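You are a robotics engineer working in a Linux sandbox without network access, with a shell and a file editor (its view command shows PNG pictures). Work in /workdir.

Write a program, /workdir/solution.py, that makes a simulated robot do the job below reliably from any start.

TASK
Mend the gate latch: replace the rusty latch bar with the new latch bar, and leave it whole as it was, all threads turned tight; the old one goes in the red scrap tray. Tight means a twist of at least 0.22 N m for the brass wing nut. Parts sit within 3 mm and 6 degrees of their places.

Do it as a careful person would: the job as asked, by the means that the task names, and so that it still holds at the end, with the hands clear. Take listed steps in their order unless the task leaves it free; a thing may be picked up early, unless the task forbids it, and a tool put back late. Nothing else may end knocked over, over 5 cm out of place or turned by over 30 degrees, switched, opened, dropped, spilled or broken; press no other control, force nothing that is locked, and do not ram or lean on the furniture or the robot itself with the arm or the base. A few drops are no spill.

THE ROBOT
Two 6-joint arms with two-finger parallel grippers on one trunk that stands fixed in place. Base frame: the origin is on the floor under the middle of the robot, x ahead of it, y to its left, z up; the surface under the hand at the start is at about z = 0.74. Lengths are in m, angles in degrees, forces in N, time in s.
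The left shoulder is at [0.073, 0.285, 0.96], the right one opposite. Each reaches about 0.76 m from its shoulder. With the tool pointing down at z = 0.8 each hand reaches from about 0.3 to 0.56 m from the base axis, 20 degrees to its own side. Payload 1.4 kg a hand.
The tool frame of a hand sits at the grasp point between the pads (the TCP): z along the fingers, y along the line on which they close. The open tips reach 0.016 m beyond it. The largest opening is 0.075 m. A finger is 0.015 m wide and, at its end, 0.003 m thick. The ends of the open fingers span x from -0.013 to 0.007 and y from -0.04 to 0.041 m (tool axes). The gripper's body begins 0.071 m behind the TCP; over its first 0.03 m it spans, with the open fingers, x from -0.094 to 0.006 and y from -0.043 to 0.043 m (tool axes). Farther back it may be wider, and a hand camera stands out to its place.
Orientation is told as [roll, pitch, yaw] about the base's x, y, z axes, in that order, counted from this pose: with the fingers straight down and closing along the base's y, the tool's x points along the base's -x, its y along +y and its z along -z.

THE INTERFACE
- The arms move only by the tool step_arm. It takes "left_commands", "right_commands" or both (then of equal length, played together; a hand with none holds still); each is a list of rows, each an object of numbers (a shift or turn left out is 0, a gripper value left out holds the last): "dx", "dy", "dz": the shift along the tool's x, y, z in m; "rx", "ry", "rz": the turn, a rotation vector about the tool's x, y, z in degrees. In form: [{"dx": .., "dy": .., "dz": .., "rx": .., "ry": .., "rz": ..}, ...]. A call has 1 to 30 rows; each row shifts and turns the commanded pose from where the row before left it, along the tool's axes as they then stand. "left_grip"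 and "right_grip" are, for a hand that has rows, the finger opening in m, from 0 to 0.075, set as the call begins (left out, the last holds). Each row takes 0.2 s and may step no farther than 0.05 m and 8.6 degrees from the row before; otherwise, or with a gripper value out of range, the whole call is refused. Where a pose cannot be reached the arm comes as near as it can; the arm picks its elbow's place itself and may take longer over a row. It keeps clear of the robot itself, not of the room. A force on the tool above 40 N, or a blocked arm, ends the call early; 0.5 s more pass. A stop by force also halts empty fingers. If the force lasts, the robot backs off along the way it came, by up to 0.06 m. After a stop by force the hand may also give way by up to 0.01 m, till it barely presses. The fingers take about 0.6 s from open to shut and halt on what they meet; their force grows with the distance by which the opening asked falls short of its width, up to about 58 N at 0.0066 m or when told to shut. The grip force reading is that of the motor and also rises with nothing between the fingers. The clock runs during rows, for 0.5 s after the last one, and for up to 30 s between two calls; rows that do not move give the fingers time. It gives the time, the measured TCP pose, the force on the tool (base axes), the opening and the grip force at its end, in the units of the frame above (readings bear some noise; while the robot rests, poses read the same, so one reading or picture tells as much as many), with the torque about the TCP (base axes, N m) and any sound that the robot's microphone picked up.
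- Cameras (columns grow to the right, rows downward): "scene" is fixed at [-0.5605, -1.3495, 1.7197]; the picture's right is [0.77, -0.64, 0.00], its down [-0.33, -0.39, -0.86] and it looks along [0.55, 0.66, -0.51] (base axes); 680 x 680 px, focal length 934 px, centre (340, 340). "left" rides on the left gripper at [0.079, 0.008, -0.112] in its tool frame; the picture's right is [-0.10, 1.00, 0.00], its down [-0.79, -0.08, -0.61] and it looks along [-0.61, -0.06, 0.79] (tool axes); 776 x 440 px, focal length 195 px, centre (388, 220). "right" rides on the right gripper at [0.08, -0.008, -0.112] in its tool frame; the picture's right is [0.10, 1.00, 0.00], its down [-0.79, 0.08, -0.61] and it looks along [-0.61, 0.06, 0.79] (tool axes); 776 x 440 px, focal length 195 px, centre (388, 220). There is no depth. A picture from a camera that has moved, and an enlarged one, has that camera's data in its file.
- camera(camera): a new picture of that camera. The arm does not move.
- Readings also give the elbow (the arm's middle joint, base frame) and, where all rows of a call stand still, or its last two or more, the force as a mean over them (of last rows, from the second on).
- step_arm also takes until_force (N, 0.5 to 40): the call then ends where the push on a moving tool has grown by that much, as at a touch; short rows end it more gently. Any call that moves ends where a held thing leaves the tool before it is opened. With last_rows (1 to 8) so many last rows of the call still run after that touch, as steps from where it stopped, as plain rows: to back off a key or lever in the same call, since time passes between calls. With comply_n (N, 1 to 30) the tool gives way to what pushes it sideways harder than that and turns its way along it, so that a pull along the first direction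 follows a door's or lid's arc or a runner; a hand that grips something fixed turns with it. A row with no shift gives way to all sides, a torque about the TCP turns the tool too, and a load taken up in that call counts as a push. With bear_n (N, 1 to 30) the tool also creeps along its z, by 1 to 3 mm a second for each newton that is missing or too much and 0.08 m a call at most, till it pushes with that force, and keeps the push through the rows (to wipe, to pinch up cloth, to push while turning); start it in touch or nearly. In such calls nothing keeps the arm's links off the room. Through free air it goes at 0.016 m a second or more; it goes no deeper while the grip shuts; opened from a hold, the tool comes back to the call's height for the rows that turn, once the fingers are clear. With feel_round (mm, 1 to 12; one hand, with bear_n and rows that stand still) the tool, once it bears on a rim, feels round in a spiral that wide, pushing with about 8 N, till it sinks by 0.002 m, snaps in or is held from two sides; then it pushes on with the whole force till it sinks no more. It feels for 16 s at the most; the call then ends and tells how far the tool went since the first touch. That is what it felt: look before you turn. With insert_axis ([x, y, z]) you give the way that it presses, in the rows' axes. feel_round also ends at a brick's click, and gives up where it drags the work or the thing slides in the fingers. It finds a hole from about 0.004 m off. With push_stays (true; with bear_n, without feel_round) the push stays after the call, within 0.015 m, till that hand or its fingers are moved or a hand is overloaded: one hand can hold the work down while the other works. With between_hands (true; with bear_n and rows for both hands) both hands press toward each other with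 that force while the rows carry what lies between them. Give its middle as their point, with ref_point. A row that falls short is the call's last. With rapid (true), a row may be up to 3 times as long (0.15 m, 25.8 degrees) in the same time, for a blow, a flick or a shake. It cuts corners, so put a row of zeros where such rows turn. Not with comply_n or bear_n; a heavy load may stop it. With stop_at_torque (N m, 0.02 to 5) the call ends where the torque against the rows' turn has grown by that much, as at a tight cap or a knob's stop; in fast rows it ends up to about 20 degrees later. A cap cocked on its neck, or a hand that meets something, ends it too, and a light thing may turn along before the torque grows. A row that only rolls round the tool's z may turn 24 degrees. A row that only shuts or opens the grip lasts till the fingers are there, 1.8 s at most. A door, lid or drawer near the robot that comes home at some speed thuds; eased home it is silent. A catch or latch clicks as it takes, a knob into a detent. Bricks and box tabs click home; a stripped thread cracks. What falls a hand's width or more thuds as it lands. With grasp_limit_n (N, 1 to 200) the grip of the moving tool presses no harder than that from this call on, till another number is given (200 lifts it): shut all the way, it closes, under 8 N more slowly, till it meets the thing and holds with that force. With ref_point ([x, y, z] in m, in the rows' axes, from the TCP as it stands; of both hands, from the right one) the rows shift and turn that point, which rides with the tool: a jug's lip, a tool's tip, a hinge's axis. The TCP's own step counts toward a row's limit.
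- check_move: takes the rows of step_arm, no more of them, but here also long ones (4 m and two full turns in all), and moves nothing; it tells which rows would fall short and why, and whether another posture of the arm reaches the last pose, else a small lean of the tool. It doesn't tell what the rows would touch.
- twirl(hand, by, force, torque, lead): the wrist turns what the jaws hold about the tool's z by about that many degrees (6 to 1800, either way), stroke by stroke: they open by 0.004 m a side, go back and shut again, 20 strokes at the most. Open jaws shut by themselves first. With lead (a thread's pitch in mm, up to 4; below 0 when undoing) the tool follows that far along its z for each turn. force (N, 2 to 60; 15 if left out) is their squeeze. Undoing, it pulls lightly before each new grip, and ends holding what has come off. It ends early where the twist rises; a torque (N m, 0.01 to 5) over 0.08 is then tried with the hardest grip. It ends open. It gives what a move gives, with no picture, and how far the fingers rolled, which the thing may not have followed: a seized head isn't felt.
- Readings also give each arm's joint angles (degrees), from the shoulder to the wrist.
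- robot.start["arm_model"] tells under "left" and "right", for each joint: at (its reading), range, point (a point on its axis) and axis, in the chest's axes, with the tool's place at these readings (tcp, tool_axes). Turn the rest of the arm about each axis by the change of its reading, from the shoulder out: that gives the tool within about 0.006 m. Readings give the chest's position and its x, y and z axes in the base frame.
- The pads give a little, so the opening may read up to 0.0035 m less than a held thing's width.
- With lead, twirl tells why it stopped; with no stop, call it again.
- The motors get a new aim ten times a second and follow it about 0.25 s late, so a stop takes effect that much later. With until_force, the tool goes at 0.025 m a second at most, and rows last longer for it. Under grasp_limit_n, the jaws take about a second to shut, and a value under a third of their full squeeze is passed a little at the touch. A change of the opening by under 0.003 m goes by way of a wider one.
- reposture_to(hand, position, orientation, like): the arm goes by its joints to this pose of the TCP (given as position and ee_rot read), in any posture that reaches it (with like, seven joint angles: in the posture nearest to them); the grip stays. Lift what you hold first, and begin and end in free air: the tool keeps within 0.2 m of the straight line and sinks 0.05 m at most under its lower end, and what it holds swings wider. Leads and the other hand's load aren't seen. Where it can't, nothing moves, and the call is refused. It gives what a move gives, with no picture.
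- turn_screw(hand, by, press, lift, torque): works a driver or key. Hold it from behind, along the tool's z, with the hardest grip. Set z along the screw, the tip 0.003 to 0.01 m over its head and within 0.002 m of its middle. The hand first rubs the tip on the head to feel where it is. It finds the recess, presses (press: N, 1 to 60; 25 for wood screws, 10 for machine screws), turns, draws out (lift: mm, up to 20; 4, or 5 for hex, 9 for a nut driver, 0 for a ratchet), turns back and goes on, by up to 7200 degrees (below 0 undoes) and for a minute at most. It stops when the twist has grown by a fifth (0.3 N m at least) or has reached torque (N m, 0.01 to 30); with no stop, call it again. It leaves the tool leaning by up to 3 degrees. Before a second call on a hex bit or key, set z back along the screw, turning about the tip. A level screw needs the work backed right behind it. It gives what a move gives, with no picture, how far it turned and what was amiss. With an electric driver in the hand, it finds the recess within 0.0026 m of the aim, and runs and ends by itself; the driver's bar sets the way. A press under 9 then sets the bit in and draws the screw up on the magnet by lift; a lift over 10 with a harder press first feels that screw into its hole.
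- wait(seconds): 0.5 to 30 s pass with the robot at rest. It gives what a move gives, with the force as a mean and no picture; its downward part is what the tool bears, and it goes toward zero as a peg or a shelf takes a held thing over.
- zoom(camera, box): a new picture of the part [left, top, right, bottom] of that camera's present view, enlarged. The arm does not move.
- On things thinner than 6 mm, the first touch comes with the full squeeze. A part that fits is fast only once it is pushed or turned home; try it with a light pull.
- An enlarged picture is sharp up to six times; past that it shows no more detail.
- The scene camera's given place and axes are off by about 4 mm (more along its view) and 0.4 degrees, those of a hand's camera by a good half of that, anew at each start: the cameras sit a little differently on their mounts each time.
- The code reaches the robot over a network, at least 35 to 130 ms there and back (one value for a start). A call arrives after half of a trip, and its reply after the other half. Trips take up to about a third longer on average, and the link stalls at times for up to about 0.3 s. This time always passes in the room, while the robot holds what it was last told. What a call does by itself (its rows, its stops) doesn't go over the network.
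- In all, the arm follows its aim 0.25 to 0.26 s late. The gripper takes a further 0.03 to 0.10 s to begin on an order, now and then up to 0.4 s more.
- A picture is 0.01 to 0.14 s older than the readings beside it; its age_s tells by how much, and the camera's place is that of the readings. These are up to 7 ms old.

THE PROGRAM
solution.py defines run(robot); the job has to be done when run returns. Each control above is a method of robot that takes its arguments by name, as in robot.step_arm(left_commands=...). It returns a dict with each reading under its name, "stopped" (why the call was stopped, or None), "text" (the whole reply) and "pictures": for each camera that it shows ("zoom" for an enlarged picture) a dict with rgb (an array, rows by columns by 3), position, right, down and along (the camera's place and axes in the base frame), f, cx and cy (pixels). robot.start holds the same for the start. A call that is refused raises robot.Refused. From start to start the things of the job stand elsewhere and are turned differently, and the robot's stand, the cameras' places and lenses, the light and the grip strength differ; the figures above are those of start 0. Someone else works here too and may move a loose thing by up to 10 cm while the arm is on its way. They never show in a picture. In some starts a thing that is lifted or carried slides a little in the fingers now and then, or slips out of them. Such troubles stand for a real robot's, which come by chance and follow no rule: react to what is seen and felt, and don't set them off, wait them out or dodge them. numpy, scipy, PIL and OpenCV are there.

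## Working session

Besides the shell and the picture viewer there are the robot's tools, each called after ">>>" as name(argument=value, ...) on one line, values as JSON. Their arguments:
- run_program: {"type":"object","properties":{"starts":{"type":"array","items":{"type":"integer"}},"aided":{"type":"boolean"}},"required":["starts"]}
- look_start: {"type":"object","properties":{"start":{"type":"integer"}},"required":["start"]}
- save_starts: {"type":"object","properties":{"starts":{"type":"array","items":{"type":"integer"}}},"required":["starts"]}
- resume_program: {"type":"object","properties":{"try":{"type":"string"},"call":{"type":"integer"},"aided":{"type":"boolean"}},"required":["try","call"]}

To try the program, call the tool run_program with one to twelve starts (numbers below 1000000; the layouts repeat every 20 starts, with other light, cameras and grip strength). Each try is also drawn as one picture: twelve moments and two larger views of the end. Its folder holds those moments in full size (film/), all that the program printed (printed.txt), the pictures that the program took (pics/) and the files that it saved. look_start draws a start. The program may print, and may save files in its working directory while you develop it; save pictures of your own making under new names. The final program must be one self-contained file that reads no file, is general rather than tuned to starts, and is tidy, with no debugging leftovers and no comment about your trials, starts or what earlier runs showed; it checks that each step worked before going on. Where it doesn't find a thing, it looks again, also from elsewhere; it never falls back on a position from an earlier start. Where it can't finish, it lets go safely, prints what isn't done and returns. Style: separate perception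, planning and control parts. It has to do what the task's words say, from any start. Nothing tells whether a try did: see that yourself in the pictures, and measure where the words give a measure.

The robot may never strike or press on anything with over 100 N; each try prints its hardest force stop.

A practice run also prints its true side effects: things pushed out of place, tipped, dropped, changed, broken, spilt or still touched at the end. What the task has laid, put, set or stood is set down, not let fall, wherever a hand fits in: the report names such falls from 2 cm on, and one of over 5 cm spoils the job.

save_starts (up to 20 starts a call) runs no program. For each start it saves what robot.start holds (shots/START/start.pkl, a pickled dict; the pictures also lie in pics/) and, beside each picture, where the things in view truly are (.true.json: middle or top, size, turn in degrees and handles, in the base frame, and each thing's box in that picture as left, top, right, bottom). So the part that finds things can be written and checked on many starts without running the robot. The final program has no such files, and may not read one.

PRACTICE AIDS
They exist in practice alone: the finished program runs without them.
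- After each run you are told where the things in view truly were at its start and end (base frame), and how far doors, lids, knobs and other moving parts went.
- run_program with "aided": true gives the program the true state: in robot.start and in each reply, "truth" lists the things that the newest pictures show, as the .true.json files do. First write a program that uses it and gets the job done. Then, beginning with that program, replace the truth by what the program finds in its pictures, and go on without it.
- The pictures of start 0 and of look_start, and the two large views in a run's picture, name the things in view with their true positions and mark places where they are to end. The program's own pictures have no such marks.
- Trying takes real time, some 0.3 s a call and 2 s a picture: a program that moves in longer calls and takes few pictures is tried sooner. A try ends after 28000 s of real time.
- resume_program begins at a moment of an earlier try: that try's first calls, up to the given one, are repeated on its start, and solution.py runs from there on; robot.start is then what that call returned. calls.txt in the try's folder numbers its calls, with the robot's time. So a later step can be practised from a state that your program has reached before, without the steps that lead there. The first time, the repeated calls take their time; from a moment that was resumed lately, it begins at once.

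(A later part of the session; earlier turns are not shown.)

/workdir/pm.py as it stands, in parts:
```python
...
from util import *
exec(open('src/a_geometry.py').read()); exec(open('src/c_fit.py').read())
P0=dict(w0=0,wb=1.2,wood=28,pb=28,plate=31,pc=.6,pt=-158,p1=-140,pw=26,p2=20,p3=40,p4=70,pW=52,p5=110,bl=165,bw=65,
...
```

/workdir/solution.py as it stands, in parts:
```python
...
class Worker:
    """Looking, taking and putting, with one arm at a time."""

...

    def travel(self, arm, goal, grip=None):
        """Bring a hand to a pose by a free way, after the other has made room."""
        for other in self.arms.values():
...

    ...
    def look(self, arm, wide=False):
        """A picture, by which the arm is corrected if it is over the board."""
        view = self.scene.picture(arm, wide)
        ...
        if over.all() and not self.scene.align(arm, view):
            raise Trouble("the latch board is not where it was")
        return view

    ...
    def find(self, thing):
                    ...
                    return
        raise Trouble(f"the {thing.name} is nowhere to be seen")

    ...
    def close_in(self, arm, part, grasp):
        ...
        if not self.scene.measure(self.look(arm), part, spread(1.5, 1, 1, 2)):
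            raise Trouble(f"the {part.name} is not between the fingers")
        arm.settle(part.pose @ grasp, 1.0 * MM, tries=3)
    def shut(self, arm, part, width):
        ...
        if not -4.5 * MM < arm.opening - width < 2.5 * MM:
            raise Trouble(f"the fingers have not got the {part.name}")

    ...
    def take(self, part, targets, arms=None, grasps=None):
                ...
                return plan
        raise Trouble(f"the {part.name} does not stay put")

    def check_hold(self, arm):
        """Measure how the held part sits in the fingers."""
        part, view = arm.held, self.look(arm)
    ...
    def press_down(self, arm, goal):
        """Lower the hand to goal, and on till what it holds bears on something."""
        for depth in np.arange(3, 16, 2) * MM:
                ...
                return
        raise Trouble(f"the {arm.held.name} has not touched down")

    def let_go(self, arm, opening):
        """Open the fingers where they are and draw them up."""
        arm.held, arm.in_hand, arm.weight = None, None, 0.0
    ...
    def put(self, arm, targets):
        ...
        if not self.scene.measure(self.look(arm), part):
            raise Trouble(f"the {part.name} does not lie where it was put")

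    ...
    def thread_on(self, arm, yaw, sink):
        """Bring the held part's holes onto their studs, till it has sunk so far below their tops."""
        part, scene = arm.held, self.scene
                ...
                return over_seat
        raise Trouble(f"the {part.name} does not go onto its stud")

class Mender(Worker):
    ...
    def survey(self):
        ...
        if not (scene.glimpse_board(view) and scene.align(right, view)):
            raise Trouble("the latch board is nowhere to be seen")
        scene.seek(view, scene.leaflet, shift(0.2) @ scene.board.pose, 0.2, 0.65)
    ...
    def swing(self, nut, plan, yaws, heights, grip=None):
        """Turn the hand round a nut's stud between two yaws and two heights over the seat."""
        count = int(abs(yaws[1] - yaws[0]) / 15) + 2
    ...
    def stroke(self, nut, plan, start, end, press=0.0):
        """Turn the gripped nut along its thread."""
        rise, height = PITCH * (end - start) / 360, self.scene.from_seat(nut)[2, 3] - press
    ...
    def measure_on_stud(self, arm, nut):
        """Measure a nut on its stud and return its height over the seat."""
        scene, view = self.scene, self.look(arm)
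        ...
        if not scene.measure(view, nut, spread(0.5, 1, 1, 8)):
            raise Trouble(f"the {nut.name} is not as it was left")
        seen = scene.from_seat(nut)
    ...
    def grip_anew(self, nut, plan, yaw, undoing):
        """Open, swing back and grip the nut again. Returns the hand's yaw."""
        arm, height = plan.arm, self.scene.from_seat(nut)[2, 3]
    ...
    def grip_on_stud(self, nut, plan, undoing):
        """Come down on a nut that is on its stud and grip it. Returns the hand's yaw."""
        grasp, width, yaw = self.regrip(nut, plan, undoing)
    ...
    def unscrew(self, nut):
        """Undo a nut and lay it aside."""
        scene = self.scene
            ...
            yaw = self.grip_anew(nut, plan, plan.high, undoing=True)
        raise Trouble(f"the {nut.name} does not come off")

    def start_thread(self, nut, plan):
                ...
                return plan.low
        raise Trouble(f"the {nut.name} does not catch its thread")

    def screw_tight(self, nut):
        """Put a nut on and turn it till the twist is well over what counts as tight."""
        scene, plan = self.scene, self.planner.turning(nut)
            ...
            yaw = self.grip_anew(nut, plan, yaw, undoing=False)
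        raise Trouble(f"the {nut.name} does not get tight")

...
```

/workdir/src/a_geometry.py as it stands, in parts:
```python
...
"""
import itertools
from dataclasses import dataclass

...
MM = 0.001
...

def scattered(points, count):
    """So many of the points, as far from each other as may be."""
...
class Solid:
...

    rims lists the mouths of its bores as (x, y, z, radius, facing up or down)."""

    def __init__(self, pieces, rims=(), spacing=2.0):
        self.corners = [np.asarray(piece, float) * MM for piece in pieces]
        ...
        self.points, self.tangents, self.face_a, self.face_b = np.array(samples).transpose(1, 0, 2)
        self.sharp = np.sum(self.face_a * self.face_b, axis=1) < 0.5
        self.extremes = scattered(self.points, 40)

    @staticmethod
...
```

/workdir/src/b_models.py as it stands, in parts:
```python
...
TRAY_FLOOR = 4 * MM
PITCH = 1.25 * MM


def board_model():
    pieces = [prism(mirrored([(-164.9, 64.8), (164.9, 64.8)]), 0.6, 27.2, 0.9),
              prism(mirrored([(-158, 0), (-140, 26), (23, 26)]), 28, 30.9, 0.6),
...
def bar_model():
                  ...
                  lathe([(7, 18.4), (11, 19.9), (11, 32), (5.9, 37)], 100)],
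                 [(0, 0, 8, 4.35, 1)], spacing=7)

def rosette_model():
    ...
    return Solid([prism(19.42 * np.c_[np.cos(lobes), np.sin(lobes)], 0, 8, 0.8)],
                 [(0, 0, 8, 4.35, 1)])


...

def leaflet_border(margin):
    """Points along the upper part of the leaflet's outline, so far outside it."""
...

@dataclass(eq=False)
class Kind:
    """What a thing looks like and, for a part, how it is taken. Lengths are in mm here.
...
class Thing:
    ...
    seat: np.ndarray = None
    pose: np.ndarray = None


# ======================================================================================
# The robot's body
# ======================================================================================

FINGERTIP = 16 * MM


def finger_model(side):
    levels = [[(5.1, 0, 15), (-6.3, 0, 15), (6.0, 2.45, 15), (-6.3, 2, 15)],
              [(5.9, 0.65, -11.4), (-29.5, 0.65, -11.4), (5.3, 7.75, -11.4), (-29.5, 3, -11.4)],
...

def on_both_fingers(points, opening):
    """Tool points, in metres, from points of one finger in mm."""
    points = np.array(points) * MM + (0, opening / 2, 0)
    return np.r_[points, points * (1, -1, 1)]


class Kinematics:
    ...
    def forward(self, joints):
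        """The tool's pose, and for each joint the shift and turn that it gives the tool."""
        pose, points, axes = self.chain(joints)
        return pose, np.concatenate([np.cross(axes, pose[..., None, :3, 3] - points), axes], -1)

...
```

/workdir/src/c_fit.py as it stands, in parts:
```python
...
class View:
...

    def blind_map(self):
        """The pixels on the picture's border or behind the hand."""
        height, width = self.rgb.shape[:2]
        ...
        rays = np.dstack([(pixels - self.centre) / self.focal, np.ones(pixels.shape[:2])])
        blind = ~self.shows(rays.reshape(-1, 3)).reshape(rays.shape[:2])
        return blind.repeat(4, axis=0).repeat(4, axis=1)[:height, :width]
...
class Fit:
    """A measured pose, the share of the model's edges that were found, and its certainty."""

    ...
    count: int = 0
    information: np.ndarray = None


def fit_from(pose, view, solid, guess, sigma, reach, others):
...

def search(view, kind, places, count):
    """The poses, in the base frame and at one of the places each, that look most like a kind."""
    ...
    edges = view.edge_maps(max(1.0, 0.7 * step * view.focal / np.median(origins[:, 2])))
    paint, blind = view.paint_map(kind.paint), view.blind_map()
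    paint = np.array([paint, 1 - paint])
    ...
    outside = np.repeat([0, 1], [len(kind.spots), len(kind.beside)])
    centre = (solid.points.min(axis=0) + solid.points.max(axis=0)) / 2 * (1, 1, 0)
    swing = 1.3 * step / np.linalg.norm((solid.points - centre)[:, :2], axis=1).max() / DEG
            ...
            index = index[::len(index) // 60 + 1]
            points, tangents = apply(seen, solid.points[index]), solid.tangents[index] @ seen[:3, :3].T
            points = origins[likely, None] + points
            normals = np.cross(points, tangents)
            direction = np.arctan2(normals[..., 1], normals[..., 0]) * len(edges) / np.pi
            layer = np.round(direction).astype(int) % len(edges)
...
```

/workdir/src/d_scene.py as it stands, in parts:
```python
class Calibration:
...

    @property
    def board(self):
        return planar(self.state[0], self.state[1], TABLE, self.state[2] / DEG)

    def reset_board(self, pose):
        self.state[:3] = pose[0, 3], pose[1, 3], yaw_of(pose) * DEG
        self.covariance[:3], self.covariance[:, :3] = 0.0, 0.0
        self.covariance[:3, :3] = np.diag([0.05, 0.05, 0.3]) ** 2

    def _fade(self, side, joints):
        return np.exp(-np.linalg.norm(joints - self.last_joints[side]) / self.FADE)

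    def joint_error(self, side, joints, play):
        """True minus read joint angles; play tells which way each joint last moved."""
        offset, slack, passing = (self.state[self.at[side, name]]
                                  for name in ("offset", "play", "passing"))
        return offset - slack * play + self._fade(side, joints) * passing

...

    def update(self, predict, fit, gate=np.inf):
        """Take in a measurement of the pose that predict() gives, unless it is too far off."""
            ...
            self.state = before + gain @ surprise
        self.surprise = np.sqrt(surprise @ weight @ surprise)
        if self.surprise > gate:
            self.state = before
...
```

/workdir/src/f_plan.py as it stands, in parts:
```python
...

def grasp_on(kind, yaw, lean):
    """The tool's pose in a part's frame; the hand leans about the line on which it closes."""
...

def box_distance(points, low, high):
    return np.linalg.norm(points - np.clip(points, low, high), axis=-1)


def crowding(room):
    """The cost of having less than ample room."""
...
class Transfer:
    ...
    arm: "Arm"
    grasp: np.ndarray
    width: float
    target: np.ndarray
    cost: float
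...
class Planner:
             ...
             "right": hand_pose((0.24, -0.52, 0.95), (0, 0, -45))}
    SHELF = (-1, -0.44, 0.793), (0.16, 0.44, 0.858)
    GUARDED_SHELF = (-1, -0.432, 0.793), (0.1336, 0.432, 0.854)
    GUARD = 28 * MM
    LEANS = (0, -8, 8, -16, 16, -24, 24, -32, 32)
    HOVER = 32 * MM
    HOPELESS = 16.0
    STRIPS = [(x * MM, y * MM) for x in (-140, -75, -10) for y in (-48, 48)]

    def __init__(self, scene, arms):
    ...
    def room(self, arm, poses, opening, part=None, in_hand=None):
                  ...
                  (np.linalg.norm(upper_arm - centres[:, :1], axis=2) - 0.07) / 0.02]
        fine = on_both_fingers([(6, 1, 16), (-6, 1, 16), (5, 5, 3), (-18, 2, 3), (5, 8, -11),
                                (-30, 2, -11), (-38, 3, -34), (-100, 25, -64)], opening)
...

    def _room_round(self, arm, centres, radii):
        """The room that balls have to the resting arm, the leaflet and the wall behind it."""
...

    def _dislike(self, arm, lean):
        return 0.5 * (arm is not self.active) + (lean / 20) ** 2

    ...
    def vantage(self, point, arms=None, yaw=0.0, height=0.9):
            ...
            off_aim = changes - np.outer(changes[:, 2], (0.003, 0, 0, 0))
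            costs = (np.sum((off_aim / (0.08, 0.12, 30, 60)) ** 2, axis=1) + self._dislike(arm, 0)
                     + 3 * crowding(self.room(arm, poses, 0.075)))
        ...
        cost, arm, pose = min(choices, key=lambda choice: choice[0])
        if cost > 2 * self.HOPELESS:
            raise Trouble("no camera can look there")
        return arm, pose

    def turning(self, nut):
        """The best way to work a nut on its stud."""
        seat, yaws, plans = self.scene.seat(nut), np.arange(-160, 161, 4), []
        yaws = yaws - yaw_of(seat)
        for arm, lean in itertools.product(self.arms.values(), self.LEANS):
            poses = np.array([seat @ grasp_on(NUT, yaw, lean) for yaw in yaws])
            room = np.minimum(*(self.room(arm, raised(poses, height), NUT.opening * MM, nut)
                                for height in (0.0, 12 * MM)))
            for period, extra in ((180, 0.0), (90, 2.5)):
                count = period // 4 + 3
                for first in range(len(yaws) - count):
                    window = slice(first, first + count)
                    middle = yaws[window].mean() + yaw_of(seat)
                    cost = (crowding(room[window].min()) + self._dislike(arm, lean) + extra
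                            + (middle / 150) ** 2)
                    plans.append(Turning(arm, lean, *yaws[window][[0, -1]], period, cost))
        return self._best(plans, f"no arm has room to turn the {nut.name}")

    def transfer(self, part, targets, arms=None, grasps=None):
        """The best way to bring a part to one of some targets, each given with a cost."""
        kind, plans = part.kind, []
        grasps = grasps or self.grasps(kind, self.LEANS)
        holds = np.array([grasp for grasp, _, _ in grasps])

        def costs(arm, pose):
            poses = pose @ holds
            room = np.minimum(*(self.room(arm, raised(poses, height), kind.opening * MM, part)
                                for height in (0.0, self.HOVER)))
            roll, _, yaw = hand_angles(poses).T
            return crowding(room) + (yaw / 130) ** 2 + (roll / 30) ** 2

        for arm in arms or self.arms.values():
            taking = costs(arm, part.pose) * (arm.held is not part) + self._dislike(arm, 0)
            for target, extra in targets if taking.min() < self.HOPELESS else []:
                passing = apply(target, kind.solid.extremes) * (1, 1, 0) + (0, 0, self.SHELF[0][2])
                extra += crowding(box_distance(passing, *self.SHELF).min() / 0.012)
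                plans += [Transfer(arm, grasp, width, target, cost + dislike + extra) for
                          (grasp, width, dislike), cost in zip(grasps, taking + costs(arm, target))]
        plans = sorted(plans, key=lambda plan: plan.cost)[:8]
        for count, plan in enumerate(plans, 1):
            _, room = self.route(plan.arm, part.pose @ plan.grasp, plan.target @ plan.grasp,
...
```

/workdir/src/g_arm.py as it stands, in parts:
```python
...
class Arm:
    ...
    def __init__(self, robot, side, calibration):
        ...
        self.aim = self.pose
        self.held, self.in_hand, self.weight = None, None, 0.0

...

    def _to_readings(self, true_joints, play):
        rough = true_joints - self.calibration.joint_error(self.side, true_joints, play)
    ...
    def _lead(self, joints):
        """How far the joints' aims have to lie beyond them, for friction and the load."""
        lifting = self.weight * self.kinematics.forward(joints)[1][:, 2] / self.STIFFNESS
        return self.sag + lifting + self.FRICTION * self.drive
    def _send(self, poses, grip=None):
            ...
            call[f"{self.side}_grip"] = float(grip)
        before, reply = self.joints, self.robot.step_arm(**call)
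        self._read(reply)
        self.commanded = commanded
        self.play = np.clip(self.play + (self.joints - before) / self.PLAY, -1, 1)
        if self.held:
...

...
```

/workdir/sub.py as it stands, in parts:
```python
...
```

```bash
cd /workdir && rm -rf src_v1 && cp -r src src_v1 && python3 - <<'E'
from sub import *
sub('src/a_geometry.py',
'import itertools\n','import collections\nimport contextlib\nimport itertools\n',
'''    rims lists the mouths of its bores as (x, y, z, radius, facing up or down)."""

    def __init__(self, pieces, rims=(), spacing=2.0):''','''    rims lists the mouths of its bores as (x, y, z, radius, facing up or down), and creases
    tells how many of the two creases of a bevel show in a picture."""

    def __init__(self, pieces, rims=(), spacing=2.0, creases=0):''',
'''        self.sharp = np.sum(self.face_a * self.face_b, axis=1) < 0.5
        self.extremes = scattered(self.points, 40)
''','''        outer = np.minimum(np.abs(self.face_a[:, 2]), np.abs(self.face_b[:, 2])) < 0.1
        bend = np.sum(self.face_a * self.face_b, axis=1)
        self.sharp = bend < np.where(creases + outer >= 2, 0.75, 0.5)
        self.extremes = scattered(self.points, 40)
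        self.low, self.high = self.points.min(axis=0), self.points.max(axis=0)
        self.middle = (self.low + self.high) / 2
''',
'''def scattered(''','''def box_distance(points, low, high):
    return np.linalg.norm(points - np.clip(points, low, high), axis=-1)


def scattered(''')
sub('src/b_models.py','spacing=7)','spacing=7, creases=1)','19.42','19.5',"""                 [(0, 0, 8, 4.35, 1)])
""","""                 [(0, 0, 8, 4.35, 1)], creases=2)
""")
cut('src/b_models.py','def leaflet_border','@dataclass(eq=False)\nclass Thing','''def leaflet_model():
    return Solid([[(x, y + back, z) for x in (-210, 210) for y, z in ((-55, 0), (17, 297))
                   for back in (0, 2)]], spacing=6)


def leaflet_border(margin):
    """Points along the upper part of the leaflet's outline, so far outside it."""
    sides = [(side * (210 + margin), z) for side in (-1, 1) for z in range(80, 290, 25)]
    top = [(x, 297 + margin) for x in range(-195, 196, 39)]
    return [(x, 0.242 * z - 55, z) for x, z in sides + top]


def tray_border(margin):
    """Points along the tray's rim, so far outside it."""
    half = [(x, 55 + margin) for x in range(-120, 121, 60)] + [(150 + margin, y) for y in (-25, 25)]
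    return [(side * x, side * y, 22) for x, y in half for side in (-1, 1)]


@dataclass(eq=False)
class Grasp:
    """The tool's pose in a part's frame, the part's width there, and how little it is liked."""

    pose: np.ndarray
    width: float
    dislike: float = 0.0

    @property
    def opening(self):
        return min(self.width + 15 * MM, 47 * MM)


def tool_at(point, yaw, lean):
    """The tool's pose with the fingertips down at point (mm); it leans about its closing line."""
    clear = 4 * abs(np.cos(lean * DEG)) + 6 * abs(np.sin(lean * DEG))
    return (shift(*np.add(point, (0, 0, clear)) * MM) @ turn(z=yaw) @ turn(y=lean)
            @ FINGERS_DOWN @ shift(1.5 * MM, 0, 4 * MM - FINGERTIP))


def grasps_at(point, yaws, width, dislike=0.0, leans=LEANS):
    return [Grasp(tool_at(point, yaw, lean), width * MM, dislike) for yaw in yaws for lean in leans]


def nut_grasp(yaw, lean):
    """A wing nut is held by the hub at a yaw of 0 and by the tips of its wings at 90."""
    by_hub = abs(wrap(yaw, 180)) < 45
    return Grasp(tool_at((0, 0, 3), yaw, lean), (17 if by_hub else 35.7) * MM, 0.5 * by_hub)


@dataclass(eq=False)
class Kind:
    """What a thing looks like and, for a part, how it is taken. Lengths are in mm here."""

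    solid: Solid
    paint: tuple                 # ranges of log red/green, green/blue, brightness; the table is 0
    spots: list                  # points that show that colour
    coarseness: float            # the step in which it is sought
    beside: list = ()            # for each spot, a point that does not show the colour
    least_seen: float = 0.5      # the share of its edges that has to be in view to know it by
    symmetry: int = 360
    yaws: tuple = None           # the range of its yaw, if it cannot be turned just anyhow
    rests: tuple = ((0, 0),)     # the ways it can lie, as its roll and the height of its origin
    holes: tuple = ((0, 0, 0),)
    grasps: list = ()
    weight: float = 0


TAN = ((0.05, 0.14), (0.08, 0.22), (-1.1, 0.1))
RUST = ((0.22, 0.6), (0.1, 0.45), (-1.8, 0.1))
IRON = ((-0.08, 0.02), (-0.16, -0.035), (-2.2, 0.1))
BRASS = ((0.0, 0.45), (0.45, 2.5), (-2.2, 0.4))
RED = ((0.35, 1.5), (-0.1, 0.3), (-2.0, 0.1))
PAPER = ((-0.05, 0.05), (-0.06, 0.08), (-0.4, 0.4))

BOARD = Kind(board_model(), TAN,
             [(x, y, 28) for x in (-140, -80, -20, 110, 145) for y in (-50, 52)], 8)
TRAY = Kind(Solid([block(-150, 150, -54.5, 54.5, 0, 29)], spacing=5), RED,
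            tray_border(-12), 8, tray_border(22), least_seen=0.4, symmetry=180)
TRAY_WALLS = Solid([np.multiply(wall, (side, side, 1)) for side in (-1, 1) for wall in
                    (block(-145, 145, 50, 55, 0, 30), block(145, 150, -55, 55, 0, 30))], spacing=20)
LEAFLET = Kind(leaflet_model(), PAPER, leaflet_border(-12), 8, leaflet_border(12),
               least_seen=0.18, yaws=(-112, -68))
BAR_GRASPS = [grasp for yaw in range(0, 360, 15)
              for grasp in grasps_at((100, 0, 13), [yaw], 22, np.cos(yaw * DEG) ** 2)]
NEW_BAR, RUSTY_BAR = (
    Kind(bar_model(), paint, [(x, 0, 7) for x in (12, 40, 70, 100, 140, 170, 200, 235)], 5,
         rests=((0, 0), (95, 13), (-95, 13)), weight=4.0,
         grasps=BAR_GRASPS + grasps_at((100, 0, 20), (90, 270), 22, 1.0, SIDELONG))
    for paint in (IRON, RUST))
ROSETTE = Kind(rosette_model(), IRON, [(x, y, 7) for x, y in circle(12, count=8)], 2.5,
               symmetry=45, weight=0.6, grasps=grasps_at((0, 0, 1.5), np.arange(22.5, 360, 45), 36))
STRAP = Kind(strap_model(), IRON, [(0, y, 7) for y in (-43, -24, -8, 8, 24, 43)], 3,
             symmetry=180, weight=1.1, holes=((0, -34, 0), (0, 34, 0)),
             grasps=[grasp for y, width in ((0, 18), (-12, 18), (12, 18), (-34, 26), (34, 26))
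                     for grasp in grasps_at((0, y, 1.5), (90, 270), width, abs(y) / 5)])
NUT = Kind(nut_model(), BRASS, [(-13, 0, 13), (13, 0, 13), (0, -6, 6), (0, 6, 6)], 2,
           symmetry=180, rests=((0, 0), (90, 8.5), (123, 13.3)), weight=0.25,
           grasps=[nut_grasp(yaw, lean) for yaw in range(0, 360, 90) for lean in LEANS]
           + grasps_at((0, 0, 5), (90, 270), 35.7, 1.0, SIDELONG)
           + [grasp for x in (-13, 13) for grasp in grasps_at((x, 0, 12), (0, 180), 4.1, 4.0)])


''')
sub('src/b_models.py','''PITCH = 1.25 * MM
''','''PITCH = 1.25 * MM
FINGERTIP = 16 * MM
LEANS = (0, -8, 8, -16, 16, -24, 24, -32, 32)
SIDELONG = [side * lean for lean in range(40, 125, 7) for side in (-1, 1)]
''','''FINGERTIP = 16 * MM


def finger_model''','''
def finger_model''',
'''def on_both_fingers(points, opening):
    """Tool points, in metres, from points of one finger in mm."""
    points = np.array(points) * MM + (0, opening / 2, 0)
    return np.r_[points, points * (1, -1, 1)]
''','''def on_both_fingers(poses, points, opening):
    """Where some points of a finger, in mm, lie on both fingers for a stack of tool poses."""
    points = np.array(points) * MM + np.reshape(opening, (-1, 1, 1)) * (0, 0.5, 0)
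    return apply(poses, np.concatenate([points, points * (1, -1, 1)], axis=1))
''')
cut('src/b_models.py','        pose, points, axes = self.chain(joints)\n        hand =',None,'''        poses, points, axes = self.chain(joints)
        body = apply(poses, np.array([(88, 0, -122), (-44, 0, -110), (-44, 0, -167)]) * MM)
        wrist = np.stack([body[:, 2] - 73 * MM * axes[:, 4], points[:, 3]], axis=1)
        palm = on_both_fingers(poses, [(-6.6, 43, -75), (-94, 43, -75)], 0.0)
        fingers = on_both_fingers(poses, [(6, 3, 16), (5.6, 14, -21), (5.3, 25, -58),
                                          (5.3, 25, -70), (-100, 25, -64)], opening)
        return (np.concatenate([body, wrist, palm, fingers], axis=1),
                np.array([22, 33, 33, 33, 40] + [0] * 14) * MM)
''')
sub('src/c_fit.py','''    information: np.ndarray = None
''','''    information: np.ndarray = None
    paint: float = 0.0
''','centre = (solid.points.min(axis=0) + solid.points.max(axis=0)) / 2 * (1, 1, 0)','centre = solid.middle * (1, 1, 0)',
'''            points, tangents = apply(seen, solid.points[index]), solid.tangents[index] @ seen[:3, :3].T
            points = origins[likely, None] + points
            normals = np.cross(points, tangents)
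''','''            points = origins[likely, None] + apply(seen, solid.points[index])
            normals = np.cross(points, apply(frame(seen[:3, :3], 0.0), solid.tangents[index]))
''','''"""A measured pose, the share of the model's edges that were found, and its certainty."""''','''"""A measured pose, the share of count edge points that were found, and its certainty."""''')
sub('src/d_scene.py','''        self.surprise = np.sqrt(surprise @ weight @ surprise)
        if self.surprise > gate:''','''        if surprise @ weight @ surprise > gate ** 2:''','gate=np.inf','gate')
E
cat > src/e_scene.py <<'E'
class Scene:
    """Where everything is, in the base frame, as the hand cameras have last seen it."""

    ROUND_THE_FINGERS = [208, 50, 568, 254]
    LIKELY = 0.7
    SURE = 0.83

    def __init__(self, robot):
        self.robot, self.calibration = robot, Calibration()
        self.white = {side: View(robot.start["pictures"][side]).white for side in Calibration.SIDES}
        pivot = np.array(STUDS["pivot"]) * MM
        self.board = Thing("latch board", BOARD)
        self.tray = Thing("scrap tray", TRAY)
        self.leaflet = Thing("leaflet", LEAFLET)
        self.rusty_bar = Thing("rusty bar", RUSTY_BAR, shift(*pivot, 37 * MM))
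        self.new_bar = Thing("new bar", NEW_BAR, shift(*pivot, 37 * MM))
        self.rosette = Thing("rosette", ROSETTE, shift(*pivot, 45 * MM))
        self.strap = Thing("strap", STRAP, shift(55 * MM, 0, 46 * MM))
        self.nuts = [Thing(f"{name} wing nut", NUT,
                           shift(x * MM, y * MM, (53 if name == "pivot" else 54) * MM))
                     for name, (x, y) in STUDS.items()]
        self.parts = [self.rusty_bar, self.new_bar, self.rosette, self.strap] + self.nuts

    def bodies(self, but=None, base=np.eye(4)):
        """Solid and pose of the board, the tray and every part whose place is known."""
        return [(TRAY_WALLS if thing is self.tray else thing.kind.solid, base @ thing.pose)
                for thing in [self.board, self.tray] + self.parts
                if thing is not but and thing.pose is not None]

    def clearance(self, part, pose):
        """How far a part at a pose would be from the nearest other body."""
        points = apply(pose, part.kind.solid.points)
        return min(solid.distance(apply(inverse(where), points)).min()
                   for solid, where in self.bodies(part))

    def ground(self, points):
        """The height of the table, or of the board or the tray's floor on it, under points."""
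        heights = np.full(len(points), TABLE)
        for thing, height in ((self.tray, TRAY_FLOOR), (self.board, WOOD)):
            if thing.pose is not None:
                local = np.abs(apply(inverse(thing.pose), points))
                heights[np.all((local < thing.kind.solid.high)[:, :2], axis=1)] = TABLE + height
        return heights

    def seat(self, part):
        return self.board.pose @ part.seat

    def from_seat(self, part):
        return inverse(self.seat(part)) @ part.pose

    def on_stud(self, part):
        """Whether a part's holes are round their studs."""
        studs = np.array(part.kind.holes) * MM
        holes = apply(self.from_seat(part), studs)
        gaps = np.linalg.norm((holes[:, None] - studs)[..., :2], axis=2).min(axis=1)
        return (gaps.max() < 3 * MM and tilt_of(part.pose) < 20
                and holes[:, 2].max() + part.seat[2, 3] < STUD_TOP - 0.4 * MM)

    def seated(self, part):
        """Whether a part is down in its place, and turned as it should be."""
        seen = self.from_seat(part)
        askew = 0.0 if part.kind is NUT else wrap(yaw_of(seen), part.kind.symmetry)
        return (self.on_stud(part) and abs(askew) < 4 and tilt_of(seen) < 4
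                and apart(seen, np.eye(4), [part.kind.solid.middle]) < 2.2 * MM)

    def in_tray(self, part):
        corners = apply(inverse(self.tray.pose) @ part.pose, part.kind.solid.extremes)
        return bool(np.all(np.abs(corners) < TRAY.solid.high + (2 * MM, 2 * MM, 22 * MM)))

    def picture(self, arm, wide=False):
        """A new view that knows its true place and what the hand hides in it."""
        if wide:
            picture = self.robot.camera(camera=arm.side)["pictures"][arm.side]
        else:
            picture = self.robot.zoom(camera=arm.side, box=self.ROUND_THE_FINGERS)["pictures"]["zoom"]
        view = View(picture, self.white[arm.side])
        view.pose = self.calibration.camera(arm)
        tool = inverse(self.calibration.mount(arm))
        view.blinds = [(finger, tool @ shift(y=side * arm.opening / 2), 0.8 * MM)
                       for side, finger in FINGERS.items()] + [(PALM, tool, 0.0)]
        return view

    def calibrate_mount(self, arm):
        """Learn from the fingers in the picture how the camera sits on the hand."""
        view = self.picture(arm)
        view.blinds = view.blinds[-1:]
        for side, finger in FINGERS.items():
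            def predict():
                return inverse(self.calibration.mount(arm)) @ shift(y=side * arm.opening / 2)

            fit = fit_solid(view, finger, predict(), spread(2.5, 2.5, 0.2, 0.2), 5 * MM, tries=8)
            if fit.support > 0.6:
                self.calibration.update(predict, fit, gate=6)

    def glimpse_board(self, view):
        """Take the likeliest rough place of the board in a wide view. Tells if there is one."""
        below = shift(view.pose[0, 3] + 0.12, view.pose[1, 3], TABLE)
        for pose in search(view, BOARD, self.places(self.board, below, 0.45), 1):
            self.calibration.reset_board(pose)
            if self.board.pose is None:
                self.board.pose = pose
                for part in self.parts:
                    part.pose = None if part is self.new_bar else self.seat(part)
            self._move_board(pose)
            return True
        return False

    def align(self, arm, view):
        """Measure the board in a view and correct the arm by it. Tells whether it was seen."""
        calibration = self.calibration

        def predict():
            return inverse(calibration.camera(arm)) @ calibration.board

        def fit_board(guess, sigma, reach, tries):
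            covers = self.bodies(self.board, guess @ inverse(self.board.pose))
            return fit_solid(view, BOARD.solid, guess, sigma, reach, covers, tries, 0.87)

        calibration.advance(arm)
        sigma, fit = calibration.uncertainty(predict), Fit(predict())
        if sigma[:3].max() < 5 * MM:
            fit = fit_board(fit.pose, 3 * sigma, 4 * MM, 6)
        if fit.support < self.LIKELY:
            for pose in search(view, BOARD, self.places(self.board, self.board.pose, 0.15), 3):
                other = fit_board(inverse(view.pose) @ pose, spread(6, 12, 3.5, 2), 8 * MM, 20)
                fit = max(fit, other, key=lambda f: f.support)
                if fit.support > self.SURE:
                    break
        if fit.support < self.LIKELY or fit.count < 50:
            return False
        if not calibration.update(predict, fit, gate=7):
            calibration.reset_board(view.pose @ fit.pose)
            if not calibration.update(predict, fit, gate=10):
                return False
        self._move_board(calibration.board)
        view.pose = calibration.camera(arm)
        return True

    def _move_board(self, pose):
        """Put the board elsewhere, with all that lies on it."""
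        for part in self.parts:
            if part.pose is not None and self.ground(part.middle[None])[0] >= TABLE + WOOD:
                part.pose = pose @ inverse(self.board.pose) @ part.pose
        self.board.pose = pose

    def places(self, thing, near, radius):
        """The places round a pose where the middle of a thing's underside might be."""
        kind = thing.kind
        ticks = np.arange(-radius, radius, kind.coarseness * MM)
        places = np.dstack(np.meshgrid(ticks, ticks, TABLE)).reshape(-1, 3)
        places = places[np.linalg.norm(places[:, :2], axis=1) <= radius] + (*near[:2, 3], 0)
        if thing in self.parts:
            places[:, 2] = self.ground(places)
            upper = places[places[:, 2] >= TABLE + WOOD] + (0, 0, 20 * MM)
            places = np.r_[places, upper, apply(self.seat(thing), [kind.solid.middle * (1, 1, 0)])]
        return places[(places[:, 0] > 0.05) & (places[:, 0] < 0.75)]

    def _judge(self, view, thing, guess, sigma, reach, tries, least_seen):
        """A fit in the base frame, made anew from where it ends for as long as that is far off.

        It has no support if its colour is wrong, little of it is seen or it lies in another."""
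        kind, to_camera = thing.kind, inverse(view.pose)
        others, guess = self.bodies(thing, to_camera), to_camera @ guess
        fit = fit_solid(view, kind.solid, guess, sigma, reach, others, tries)
        for _ in range(3):
            if fit.support < 0.5 or np.all(np.abs(to_vector(inverse(guess) @ fit.pose)) < sigma):
                break
            guess = fit.pose
            fit = fit_solid(view, kind.solid, guess, sigma, reach, others, tries)
        whole = len(kind.solid.visible_edges(inverse(fit.pose)[:3, 3]))
        fit.paint = paint_share(view, kind, fit.pose, others)
        fit.pose = view.pose @ fit.pose
        if fit.count < least_seen * whole or fit.paint < 0.2 or not self._fits_in(thing, fit.pose):
            fit.support = 0.0
        return fit

    def _fits_in(self, thing, pose):
        if thing not in self.parts:
            return tilt_of(pose) < 5
        middle = apply(pose, thing.kind.solid.middle)
        twins = [other for other in self.parts if other.kind is thing.kind and other is not thing]
        return (apply(pose, thing.kind.solid.extremes)[:, 2].min() > TABLE - 12 * MM
                and self.clearance(thing, pose) > -6 * MM
                and all(np.linalg.norm(twin.middle - middle) > 13 * MM for twin in twins))

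    def measure(self, view, thing, sigma=spread(3, 1.5, 1.5, 4), guess=None):
        """Measure a thing about where it is thought to be. Tells whether it is there."""
        guess = thing.pose if guess is None else guess
        fit = self._judge(view, thing, guess, sigma, 3.5 * MM, 8, 0.25)
        if fit.support >= self.LIKELY:
            thing.pose = fit.pose
        return fit.support >= self.LIKELY

    def seek(self, view, thing, near, radius, least=LIKELY):
        """Search a view for a thing within radius of a pose. Returns how well it was seen."""
        kind, step = thing.kind, thing.kind.coarseness
        sigma = spread(step + 1, 5, 7, 7) if thing in self.parts else spread(step, 4, 0.7, 3)
        known = [(kind.solid, inverse(view.pose) @ twin.pose) for twin in self.parts
                 if twin.kind is kind and twin is not thing]
        fits = [self._judge(view, thing, pose, sigma, 1.5 * step * MM, 6, kind.least_seen)
                for pose in search(view, kind, self.places(thing, near, radius), 8, known)]
        fits = [fit for fit in fits if fit.support >= least]
        if not fits:
            return 0.0
        best = max(fits, key=lambda fit: fit.support + 0.2 * fit.paint)
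        if thing.pose is not None and tilt_of(best.pose) < 45:
            change = yaw_of(best.pose) - yaw_of(thing.pose)
            best.pose = best.pose @ turn(z=wrap(change, kind.symmetry) - change)
        thing.pose = best.pose
        return best.support
E
python3 - <<'E'
from sub import *
sub('src/b_models.py','''    pose: np.ndarray = None
''','''    pose: np.ndarray = None

    @property
    def middle(self):
        return apply(self.pose, self.kind.solid.middle)
''')
sub('src/c_fit.py','''    def blind_map(self):
        """The pixels on the picture's border or behind the hand."""''','''    def blind_map(self, others):
        """The pixels on the picture's border, behind the hand or on other bodies."""''','self.shows(rays.reshape(-1, 3))','self.shows(rays.reshape(-1, 3), others)',
'def search(view, kind, places, count):','def search(view, kind, places, count, known=()):','view.blind_map()','view.blind_map(known)')
cut('src/f_plan.py','def grasp_on','def crowding','')
sub('src/f_plan.py','''    grasp: np.ndarray
    width: float
''','''    grasp: Grasp
''','''    LEANS = (0, -8, 8, -16, 16, -24, 24, -32, 32)
''','')
cut('src/f_plan.py','        fine = on_both_fingers','    def _room_round','''        fine = on_both_fingers(poses, [(6, 1, 16), (-6, 1, 16), (5, 5, 3), (-18, 2, 3), (5, 8, -11),
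                                       (-30, 2, -11), (-38, 3, -34), (-100, 25, -64)], opening)
        fine = np.concatenate([fine, centres[:, :1] - (0, 0, 0.035)], axis=1)
        shares.append((fine[..., 2] - TABLE + 3 * MM) / (3 * MM))
        if in_hand is not None:
            load = apply(poses @ in_hand, part.kind.solid.extremes)
            fine, centres = (np.concatenate([points, load], axis=1) for points in (fine, centres))
            radii = np.r_[radii, np.zeros(load.shape[1])]
        shares.append((box_distance(centres, *self.SHELF) - radii) / 0.012)
        shares += self._room_round(arm, centres, radii)
        for solid, pose in scene.bodies(part):
            local = apply(inverse(pose), fine)
            gaps = box_distance(local, solid.low, solid.high)
            near = gaps < 3 * MM
            if near.any():
                gaps[near] = solid.distance(local[near])
                shares.append((gaps + MM) / (3 * MM))
        room = np.min([share.reshape(len(poses), -1).min(axis=1) for share in shares], axis=0)
        return np.clip(room, -2, 1)

''')
cut('src/f_plan.py','    def turning(self',None,'''    def turning(self, nut):
        """The best way to work a nut on its stud."""
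        seat, plans = self.scene.seat(nut), []
        yaws = np.arange(-160, 161, 4) - yaw_of(seat)
        for arm, lean in itertools.product(self.arms.values(), LEANS):
            poses = np.array([seat @ nut_grasp(yaw, lean).pose for yaw in yaws])
            room = np.minimum(*(self.room(arm, raised(poses, height), self.ROUND_THE_WINGS, nut)
                                for height in (0.0, 12 * MM)))
            for period, extra in ((180, 0.0), (90, 2.5)):
                count = period // 4 + 3
                for first in range(len(yaws) - count):
                    window = slice(first, first + count)
                    middle = yaws[window].mean() + yaw_of(seat)
                    cost = (crowding(room[window].min()) + self._dislike(arm) + extra
                            + (lean / 20) ** 2 + (middle / 150) ** 2)
                    plans.append(Turning(arm, lean, *yaws[window][[0, -1]], period, cost))
        return self._best(plans)

    def transfer(self, part, targets, arms=None, grasps=None):
        """The best way to bring a part to one of some targets, each given with a cost."""
        plans, grasps = [], grasps or part.kind.grasps
        for arm in arms or self.arms.values():
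            taking = self._dislike(arm) + np.array([grasp.dislike for grasp in grasps])
            if arm.held is not part:
                taking += self._handling(arm, part, part.pose, grasps)
            possible = taking < self.HOPELESS
            chosen = list(itertools.compress(grasps, possible))
            for target, extra in targets if chosen else []:
                passing = apply(target, part.kind.solid.extremes)
                passing[:, 2] = self.SHELF[0][2]
                costs = (taking[possible] + self._handling(arm, part, target, chosen) + extra
                         + crowding(box_distance(passing, *self.SHELF).min() / 0.012))
                plans += [Transfer(arm, grasp, target, cost) for grasp, cost in zip(chosen, costs)]
        plans = sorted(plans, key=lambda plan: plan.cost)[:8]
        for count, plan in enumerate(plans, 1):
            tool = plan.grasp.pose
            if plan.cost >= self.HOPELESS:
                break
            _, room = self.route(plan.arm, part.pose @ tool, plan.target @ tool, plan.grasp.width,
                                 part, inverse(tool))
            plan.cost += 0.5 * crowding(room)
            if room > 0.6:
                return self._best(plans[:count])
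        return self._best(plans)

    def _handling(self, arm, part, pose, grasps):
        """What it costs to take or leave a part at a pose, by each of some grasps."""
        poses = pose @ np.array([grasp.pose for grasp in grasps])
        shut, opened = np.transpose([(grasp.width, grasp.opening) for grasp in grasps])
        elsewhere = None if pose is part.pose else part
        room = np.min([self.room(arm, poses, shut, part)]
                      + [self.room(arm, raised(poses, height), opened, elsewhere)
                         for height in (0.0, self.HOVER)], axis=0)
        roll, lean, yaw = hand_angles(poses).T
        return crowding(room) + (yaw / 130) ** 2 + (roll / 25) ** 2 + (lean / 28) ** 2

    def _best(self, plans):
        return min((plan for plan in plans if plan.cost < self.HOPELESS),
                   key=lambda plan: plan.cost, default=None)

    def spots(self, part):
        """Where a part may be laid aside: on the board's wood or, a bar, on the table beside it."""
        if part.kind is STRAP:
            spots = [(146, 0, 0), (146, 0, 180), *itertools.product((-110, -40), (-48, 48), (-90, 90))]
        elif part.kind in (NUT, ROSETTE):
            yaws = range(0, 360, 30) if part.kind is NUT else (0,)
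            spots = itertools.product((-140, -75, -10), (-48, 48), yaws)
        else:
            x, y = self.scene.tray.pose[0, 3], self.scene.board.pose[1, 3]
            return [planar(x + ahead, y - aside, TABLE, yaw) @ shift(-0.1) for ahead in (-0.04, 0.01)
                    for aside in (0.22, 0.28, 0.34) for yaw in range(0, 360, 30)]
        return [self.scene.board.pose @ planar(x * MM, y * MM, WOOD, yaw) for x, y, yaw in spots]

    def lies_aside(self, part):
        return tilt_of(part.pose) < 20 and min(apart(s, part.pose) for s in self.spots(part)) < 0.012

    def free_spots(self, part):
        """The spots where nothing else lies, the nearer to the part's seat the better."""
        scene, outline = self.scene, part.kind.solid.extremes
        taken = np.concatenate([apply(other.pose, other.kind.solid.extremes)
                                for other in scene.parts if other is not part])
        taken = taken[taken[:, 2] < TABLE + WOOD + 6 * MM]
        return [(spot, 2 * apart(spot, scene.seat(part))) for spot in self.spots(part)
                if np.linalg.norm(apply(spot, outline)[:, None] - taken, axis=2).min(initial=1) > 0.02
                and scene.clearance(part, raised(spot, 6 * MM)) > 3 * MM]

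    def tray_spots(self, bar):
        """Poses for a bar lengthwise on the tray's floor."""
        places = itertools.product((0.0, -0.009, 0.009), (0.0, -0.015, 0.015), (0, 180))
        return [(self.scene.tray.pose @ planar(x, y, TRAY_FLOOR, yaw)
                 @ shift(-bar.kind.solid.middle[0]), 30 * np.hypot(x, y)) for x, y, yaw in places]

    def righting_spots(self, part):
        """Poses for a part that lies on its side: upright, or so nearly that it tips upright.

        Failing that it is laid on its side again, with its top toward the robot."""
        targets = []
        for (spot, cost), roll in itertools.product(self.free_spots(part), (0, 15, -15, 30, -30, 90, -90)):
            pose = spot @ turn(x=roll)
            pose = raised(pose, spot[2, 3] - apply(pose, part.kind.solid.points)[:, 2].min())
            targets.append((pose, cost + (abs(roll) / 20 if abs(roll) < 45 else 12 + 2 * pose[0, 2])))
        return targets

    def relay_spots(self, part, onward):
        """The free spots from which onward() finds a transfer."""
        actual, targets = part.pose, []
        for part.pose, cost in self.free_spots(part):
            plan = onward()
            if plan:
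                targets.append((part.pose, cost + 0.3 * plan.cost))
        part.pose = actual
        return targets
''')
sub('src/f_plan.py','''    STRIPS = [(x * MM, y * MM) for x in (-140, -75, -10) for y in (-48, 48)]
''','''    ROUND_THE_WINGS = 46 * MM
''','''    def _dislike(self, arm, lean):
        return 0.5 * (arm is not self.active) + (lean / 20) ** 2''','''    def _dislike(self, arm):
        return 0.5 * (arm is not self.active)''','self._dislike(arm, 0)','self._dislike(arm)',
'''        if cost > 2 * self.HOPELESS:
            raise Trouble("no camera can look there")
        return arm, pose
''','''        if cost > 2 * self.HOPELESS:
            raise Trouble("no camera can look there")
        return arm, pose
''','''    SHELF = (-1''','''    LOOKOUTS = [hand_pose((0.28, y, 0.955), (0, 0, yaw))
                for y, yaw in ((-0.15, 0), (-0.35, 25), (0.0, -25))]
    SHELF = (-1''')
sub('src/g_arm.py','self.held, self.in_hand, self.weight = None, None, 0.0','self.held, self.in_hand, self.width = None, None, 0.0',
'''        lifting = self.weight * self''','''        weight = self.held.kind.weight if self.held else 0.0
        lifting = weight * self''',
'''        before, reply = self.joints, self.robot.step_arm(**call)
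''','''        try:
            before, reply = self.joints, self.robot.step_arm(**call)
        except self.robot.Refused as refusal:
            self.aim = self.pose
            raise Trouble(f"the {self.side} arm refused to move: {refusal}") from refusal
''','''    def _to_readings(''','''    @property
    def hold(self):
        """The grasp in which the held part now is."""
        return Grasp(inverse(self.in_hand), self.width)

    @property
    def lag(self):
        """How far the hand is above its aim."""
        return self.pose[2, 3] - self.aim[2, 3]

    def take_on(self, part):
        self.held, self.in_hand, self.width = part, inverse(self.pose) @ part.pose, self.opening

    def give_up(self):
        self.held, self.in_hand = None, None

    def _to_readings(''','''        if reply["stopped"] or "out of reach" in reply["text"]:
            self.commanded, self.aim = self.read_pose, self.pose
            raise Trouble(f"the {self.side} arm fell short: {reply['stopped'] or 'out of reach'}")
''','''        short = reply["stopped"] or "out of reach" in reply["text"]
        if short:
            self.commanded, self.aim = self.read_pose, self.pose
        if self.held and (self.opening < 0.3 * self.width or "left the tool" in reply["text"]):
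            name, self.aim = self.held.name, self.pose
            self.give_up()
            raise Trouble(f"the {name} has slipped out of the fingers")
        if short:
            raise Trouble(f"the {self.side} arm fell short: {reply['stopped'] or 'out of reach'}")
''')
E
cat > src/h_job.py <<'E'
class Worker:
    """Looking, taking and putting, with one arm at a time."""

    WIDE_OPEN = 0.075

    def __init__(self, robot):
        self.scene = Scene(robot)
        self.arms = {side: Arm(robot, side, self.scene.calibration) for side in Calibration.SIDES}
        self.planner = Planner(self.scene, self.arms)
        self.resting = set()
        self.lost = {self.scene.board}

    def travel(self, arm, goal, grip=None):
        """Bring a hand to a pose by a free way, after the other has made room."""
        for other in self.arms.values():
            if other is not arm:
                self.rest(other)
        self.resting.discard(arm)
        self.planner.active = arm
        self._go(arm, goal, grip)

    def rest(self, arm):
        if arm not in self.resting:
            self._go(arm, Planner.RESTS[arm.side])
            self.resting.add(arm)

    def _go(self, arm, goal, grip=None):
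        change, way = difference(goal, arm.aim), []
        if np.linalg.norm(change[:2]) > 0.012 or np.linalg.norm(change[3:]) > 8 * DEG:
            opening = grip or arm.opening
            way, _ = self.planner.route(arm, arm.aim, goal, opening, arm.held, arm.in_hand)
        if arm.held:
            arm.move(way + [goal], stride=0.015, swing=6)
        else:
            arm.move(way + [goal], grip, stride=0.035, swing=12)

    def look(self, arm, wide=False):
        """A picture, by which the arm is corrected if it is over the board."""
        scene = self.scene
        view = scene.picture(arm, wide)
        offset = np.abs(apply(inverse(scene.board.pose), arm.pose[:3, 3])[:2])
        if np.all(offset < (0.2, 0.13)) and not scene.align(arm, view):
            if np.all(offset < (0.15, 0.055)):
                self.lost.add(scene.board)
                raise Trouble("the latch board is not where it was")
        return view

    def overlook(self, point, arms=None, yaw=0.0, height=0.9):
        arm, pose = self.planner.vantage(point, arms, yaw, height)
        self.travel(arm, pose, self.WIDE_OPEN)
        return arm

    def find_board(self):
        """Look from high up for the board, and for the leaflet that stands behind it."""
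        scene, arm, best = self.scene, self.arms["right"], 0.65
        for lookout in [None] * (scene.board.pose is None) + Planner.LOOKOUTS:
            if lookout is not None:
                self.travel(arm, lookout, self.WIDE_OPEN)
            view = scene.picture(arm, wide=True)
            if (scene.board not in self.lost or scene.glimpse_board(view)) and scene.align(arm, view):
                self.lost.discard(scene.board)
                behind = shift(0.2) @ scene.board.pose
                best = max(best, scene.seek(view, scene.leaflet, behind, 0.2, best))
                if best > Scene.SURE:
                    break
        if scene.board in self.lost:
            raise Trouble("the latch board is nowhere to be seen")

    def find(self, thing):
        """Search for a thing where it was, from several sides, and then all over the table."""
        scene, best = self.scene, 0.0
        if thing is scene.board:
            return self.find_board()
        near = [] if thing.pose is None else [(thing.middle, yaw) for yaw in (0, 70, -70)]
        anywhere = [(scene.board.middle + (x, y, 0), 0)
                    for x in (0, 0.12, -0.1) for y in (0, -0.3, 0.27, -0.15, 0.14)]
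        for count, (point, yaw) in enumerate(near + anywhere, 1):
            arm = self.overlook(point, yaw=yaw)
            for wide in (False, True):
                view, least = self.look(arm, wide), max(best, Scene.LIKELY)
                best = max(best, scene.seek(view, thing, shift(*point), 0.15 + 0.15 * wide, least))
                if best > Scene.SURE or (best and wide and count >= len(near)):
                    return self.lost.discard(thing)
        raise Trouble(f"the {thing.name} is nowhere to be seen")

    def hover(self, arm, part, grasp, opening):
        """Go over a part and measure it. Tells whether it lies much as it was thought to."""
        thought = part.pose
        self.travel(arm, raised(thought @ grasp.pose, Planner.HOVER), opening)
        if not self.scene.measure(self.look(arm), part):
            raise Trouble(f"the {part.name} is not where it was")
        return apart(thought, part.pose, part.kind.solid.extremes) < 3 * part.kind.coarseness * MM

    def close_in(self, arm, part, grasp):
        """Lower the open fingers round a part that has just been measured, and shut them."""
        goal = part.pose @ grasp.pose
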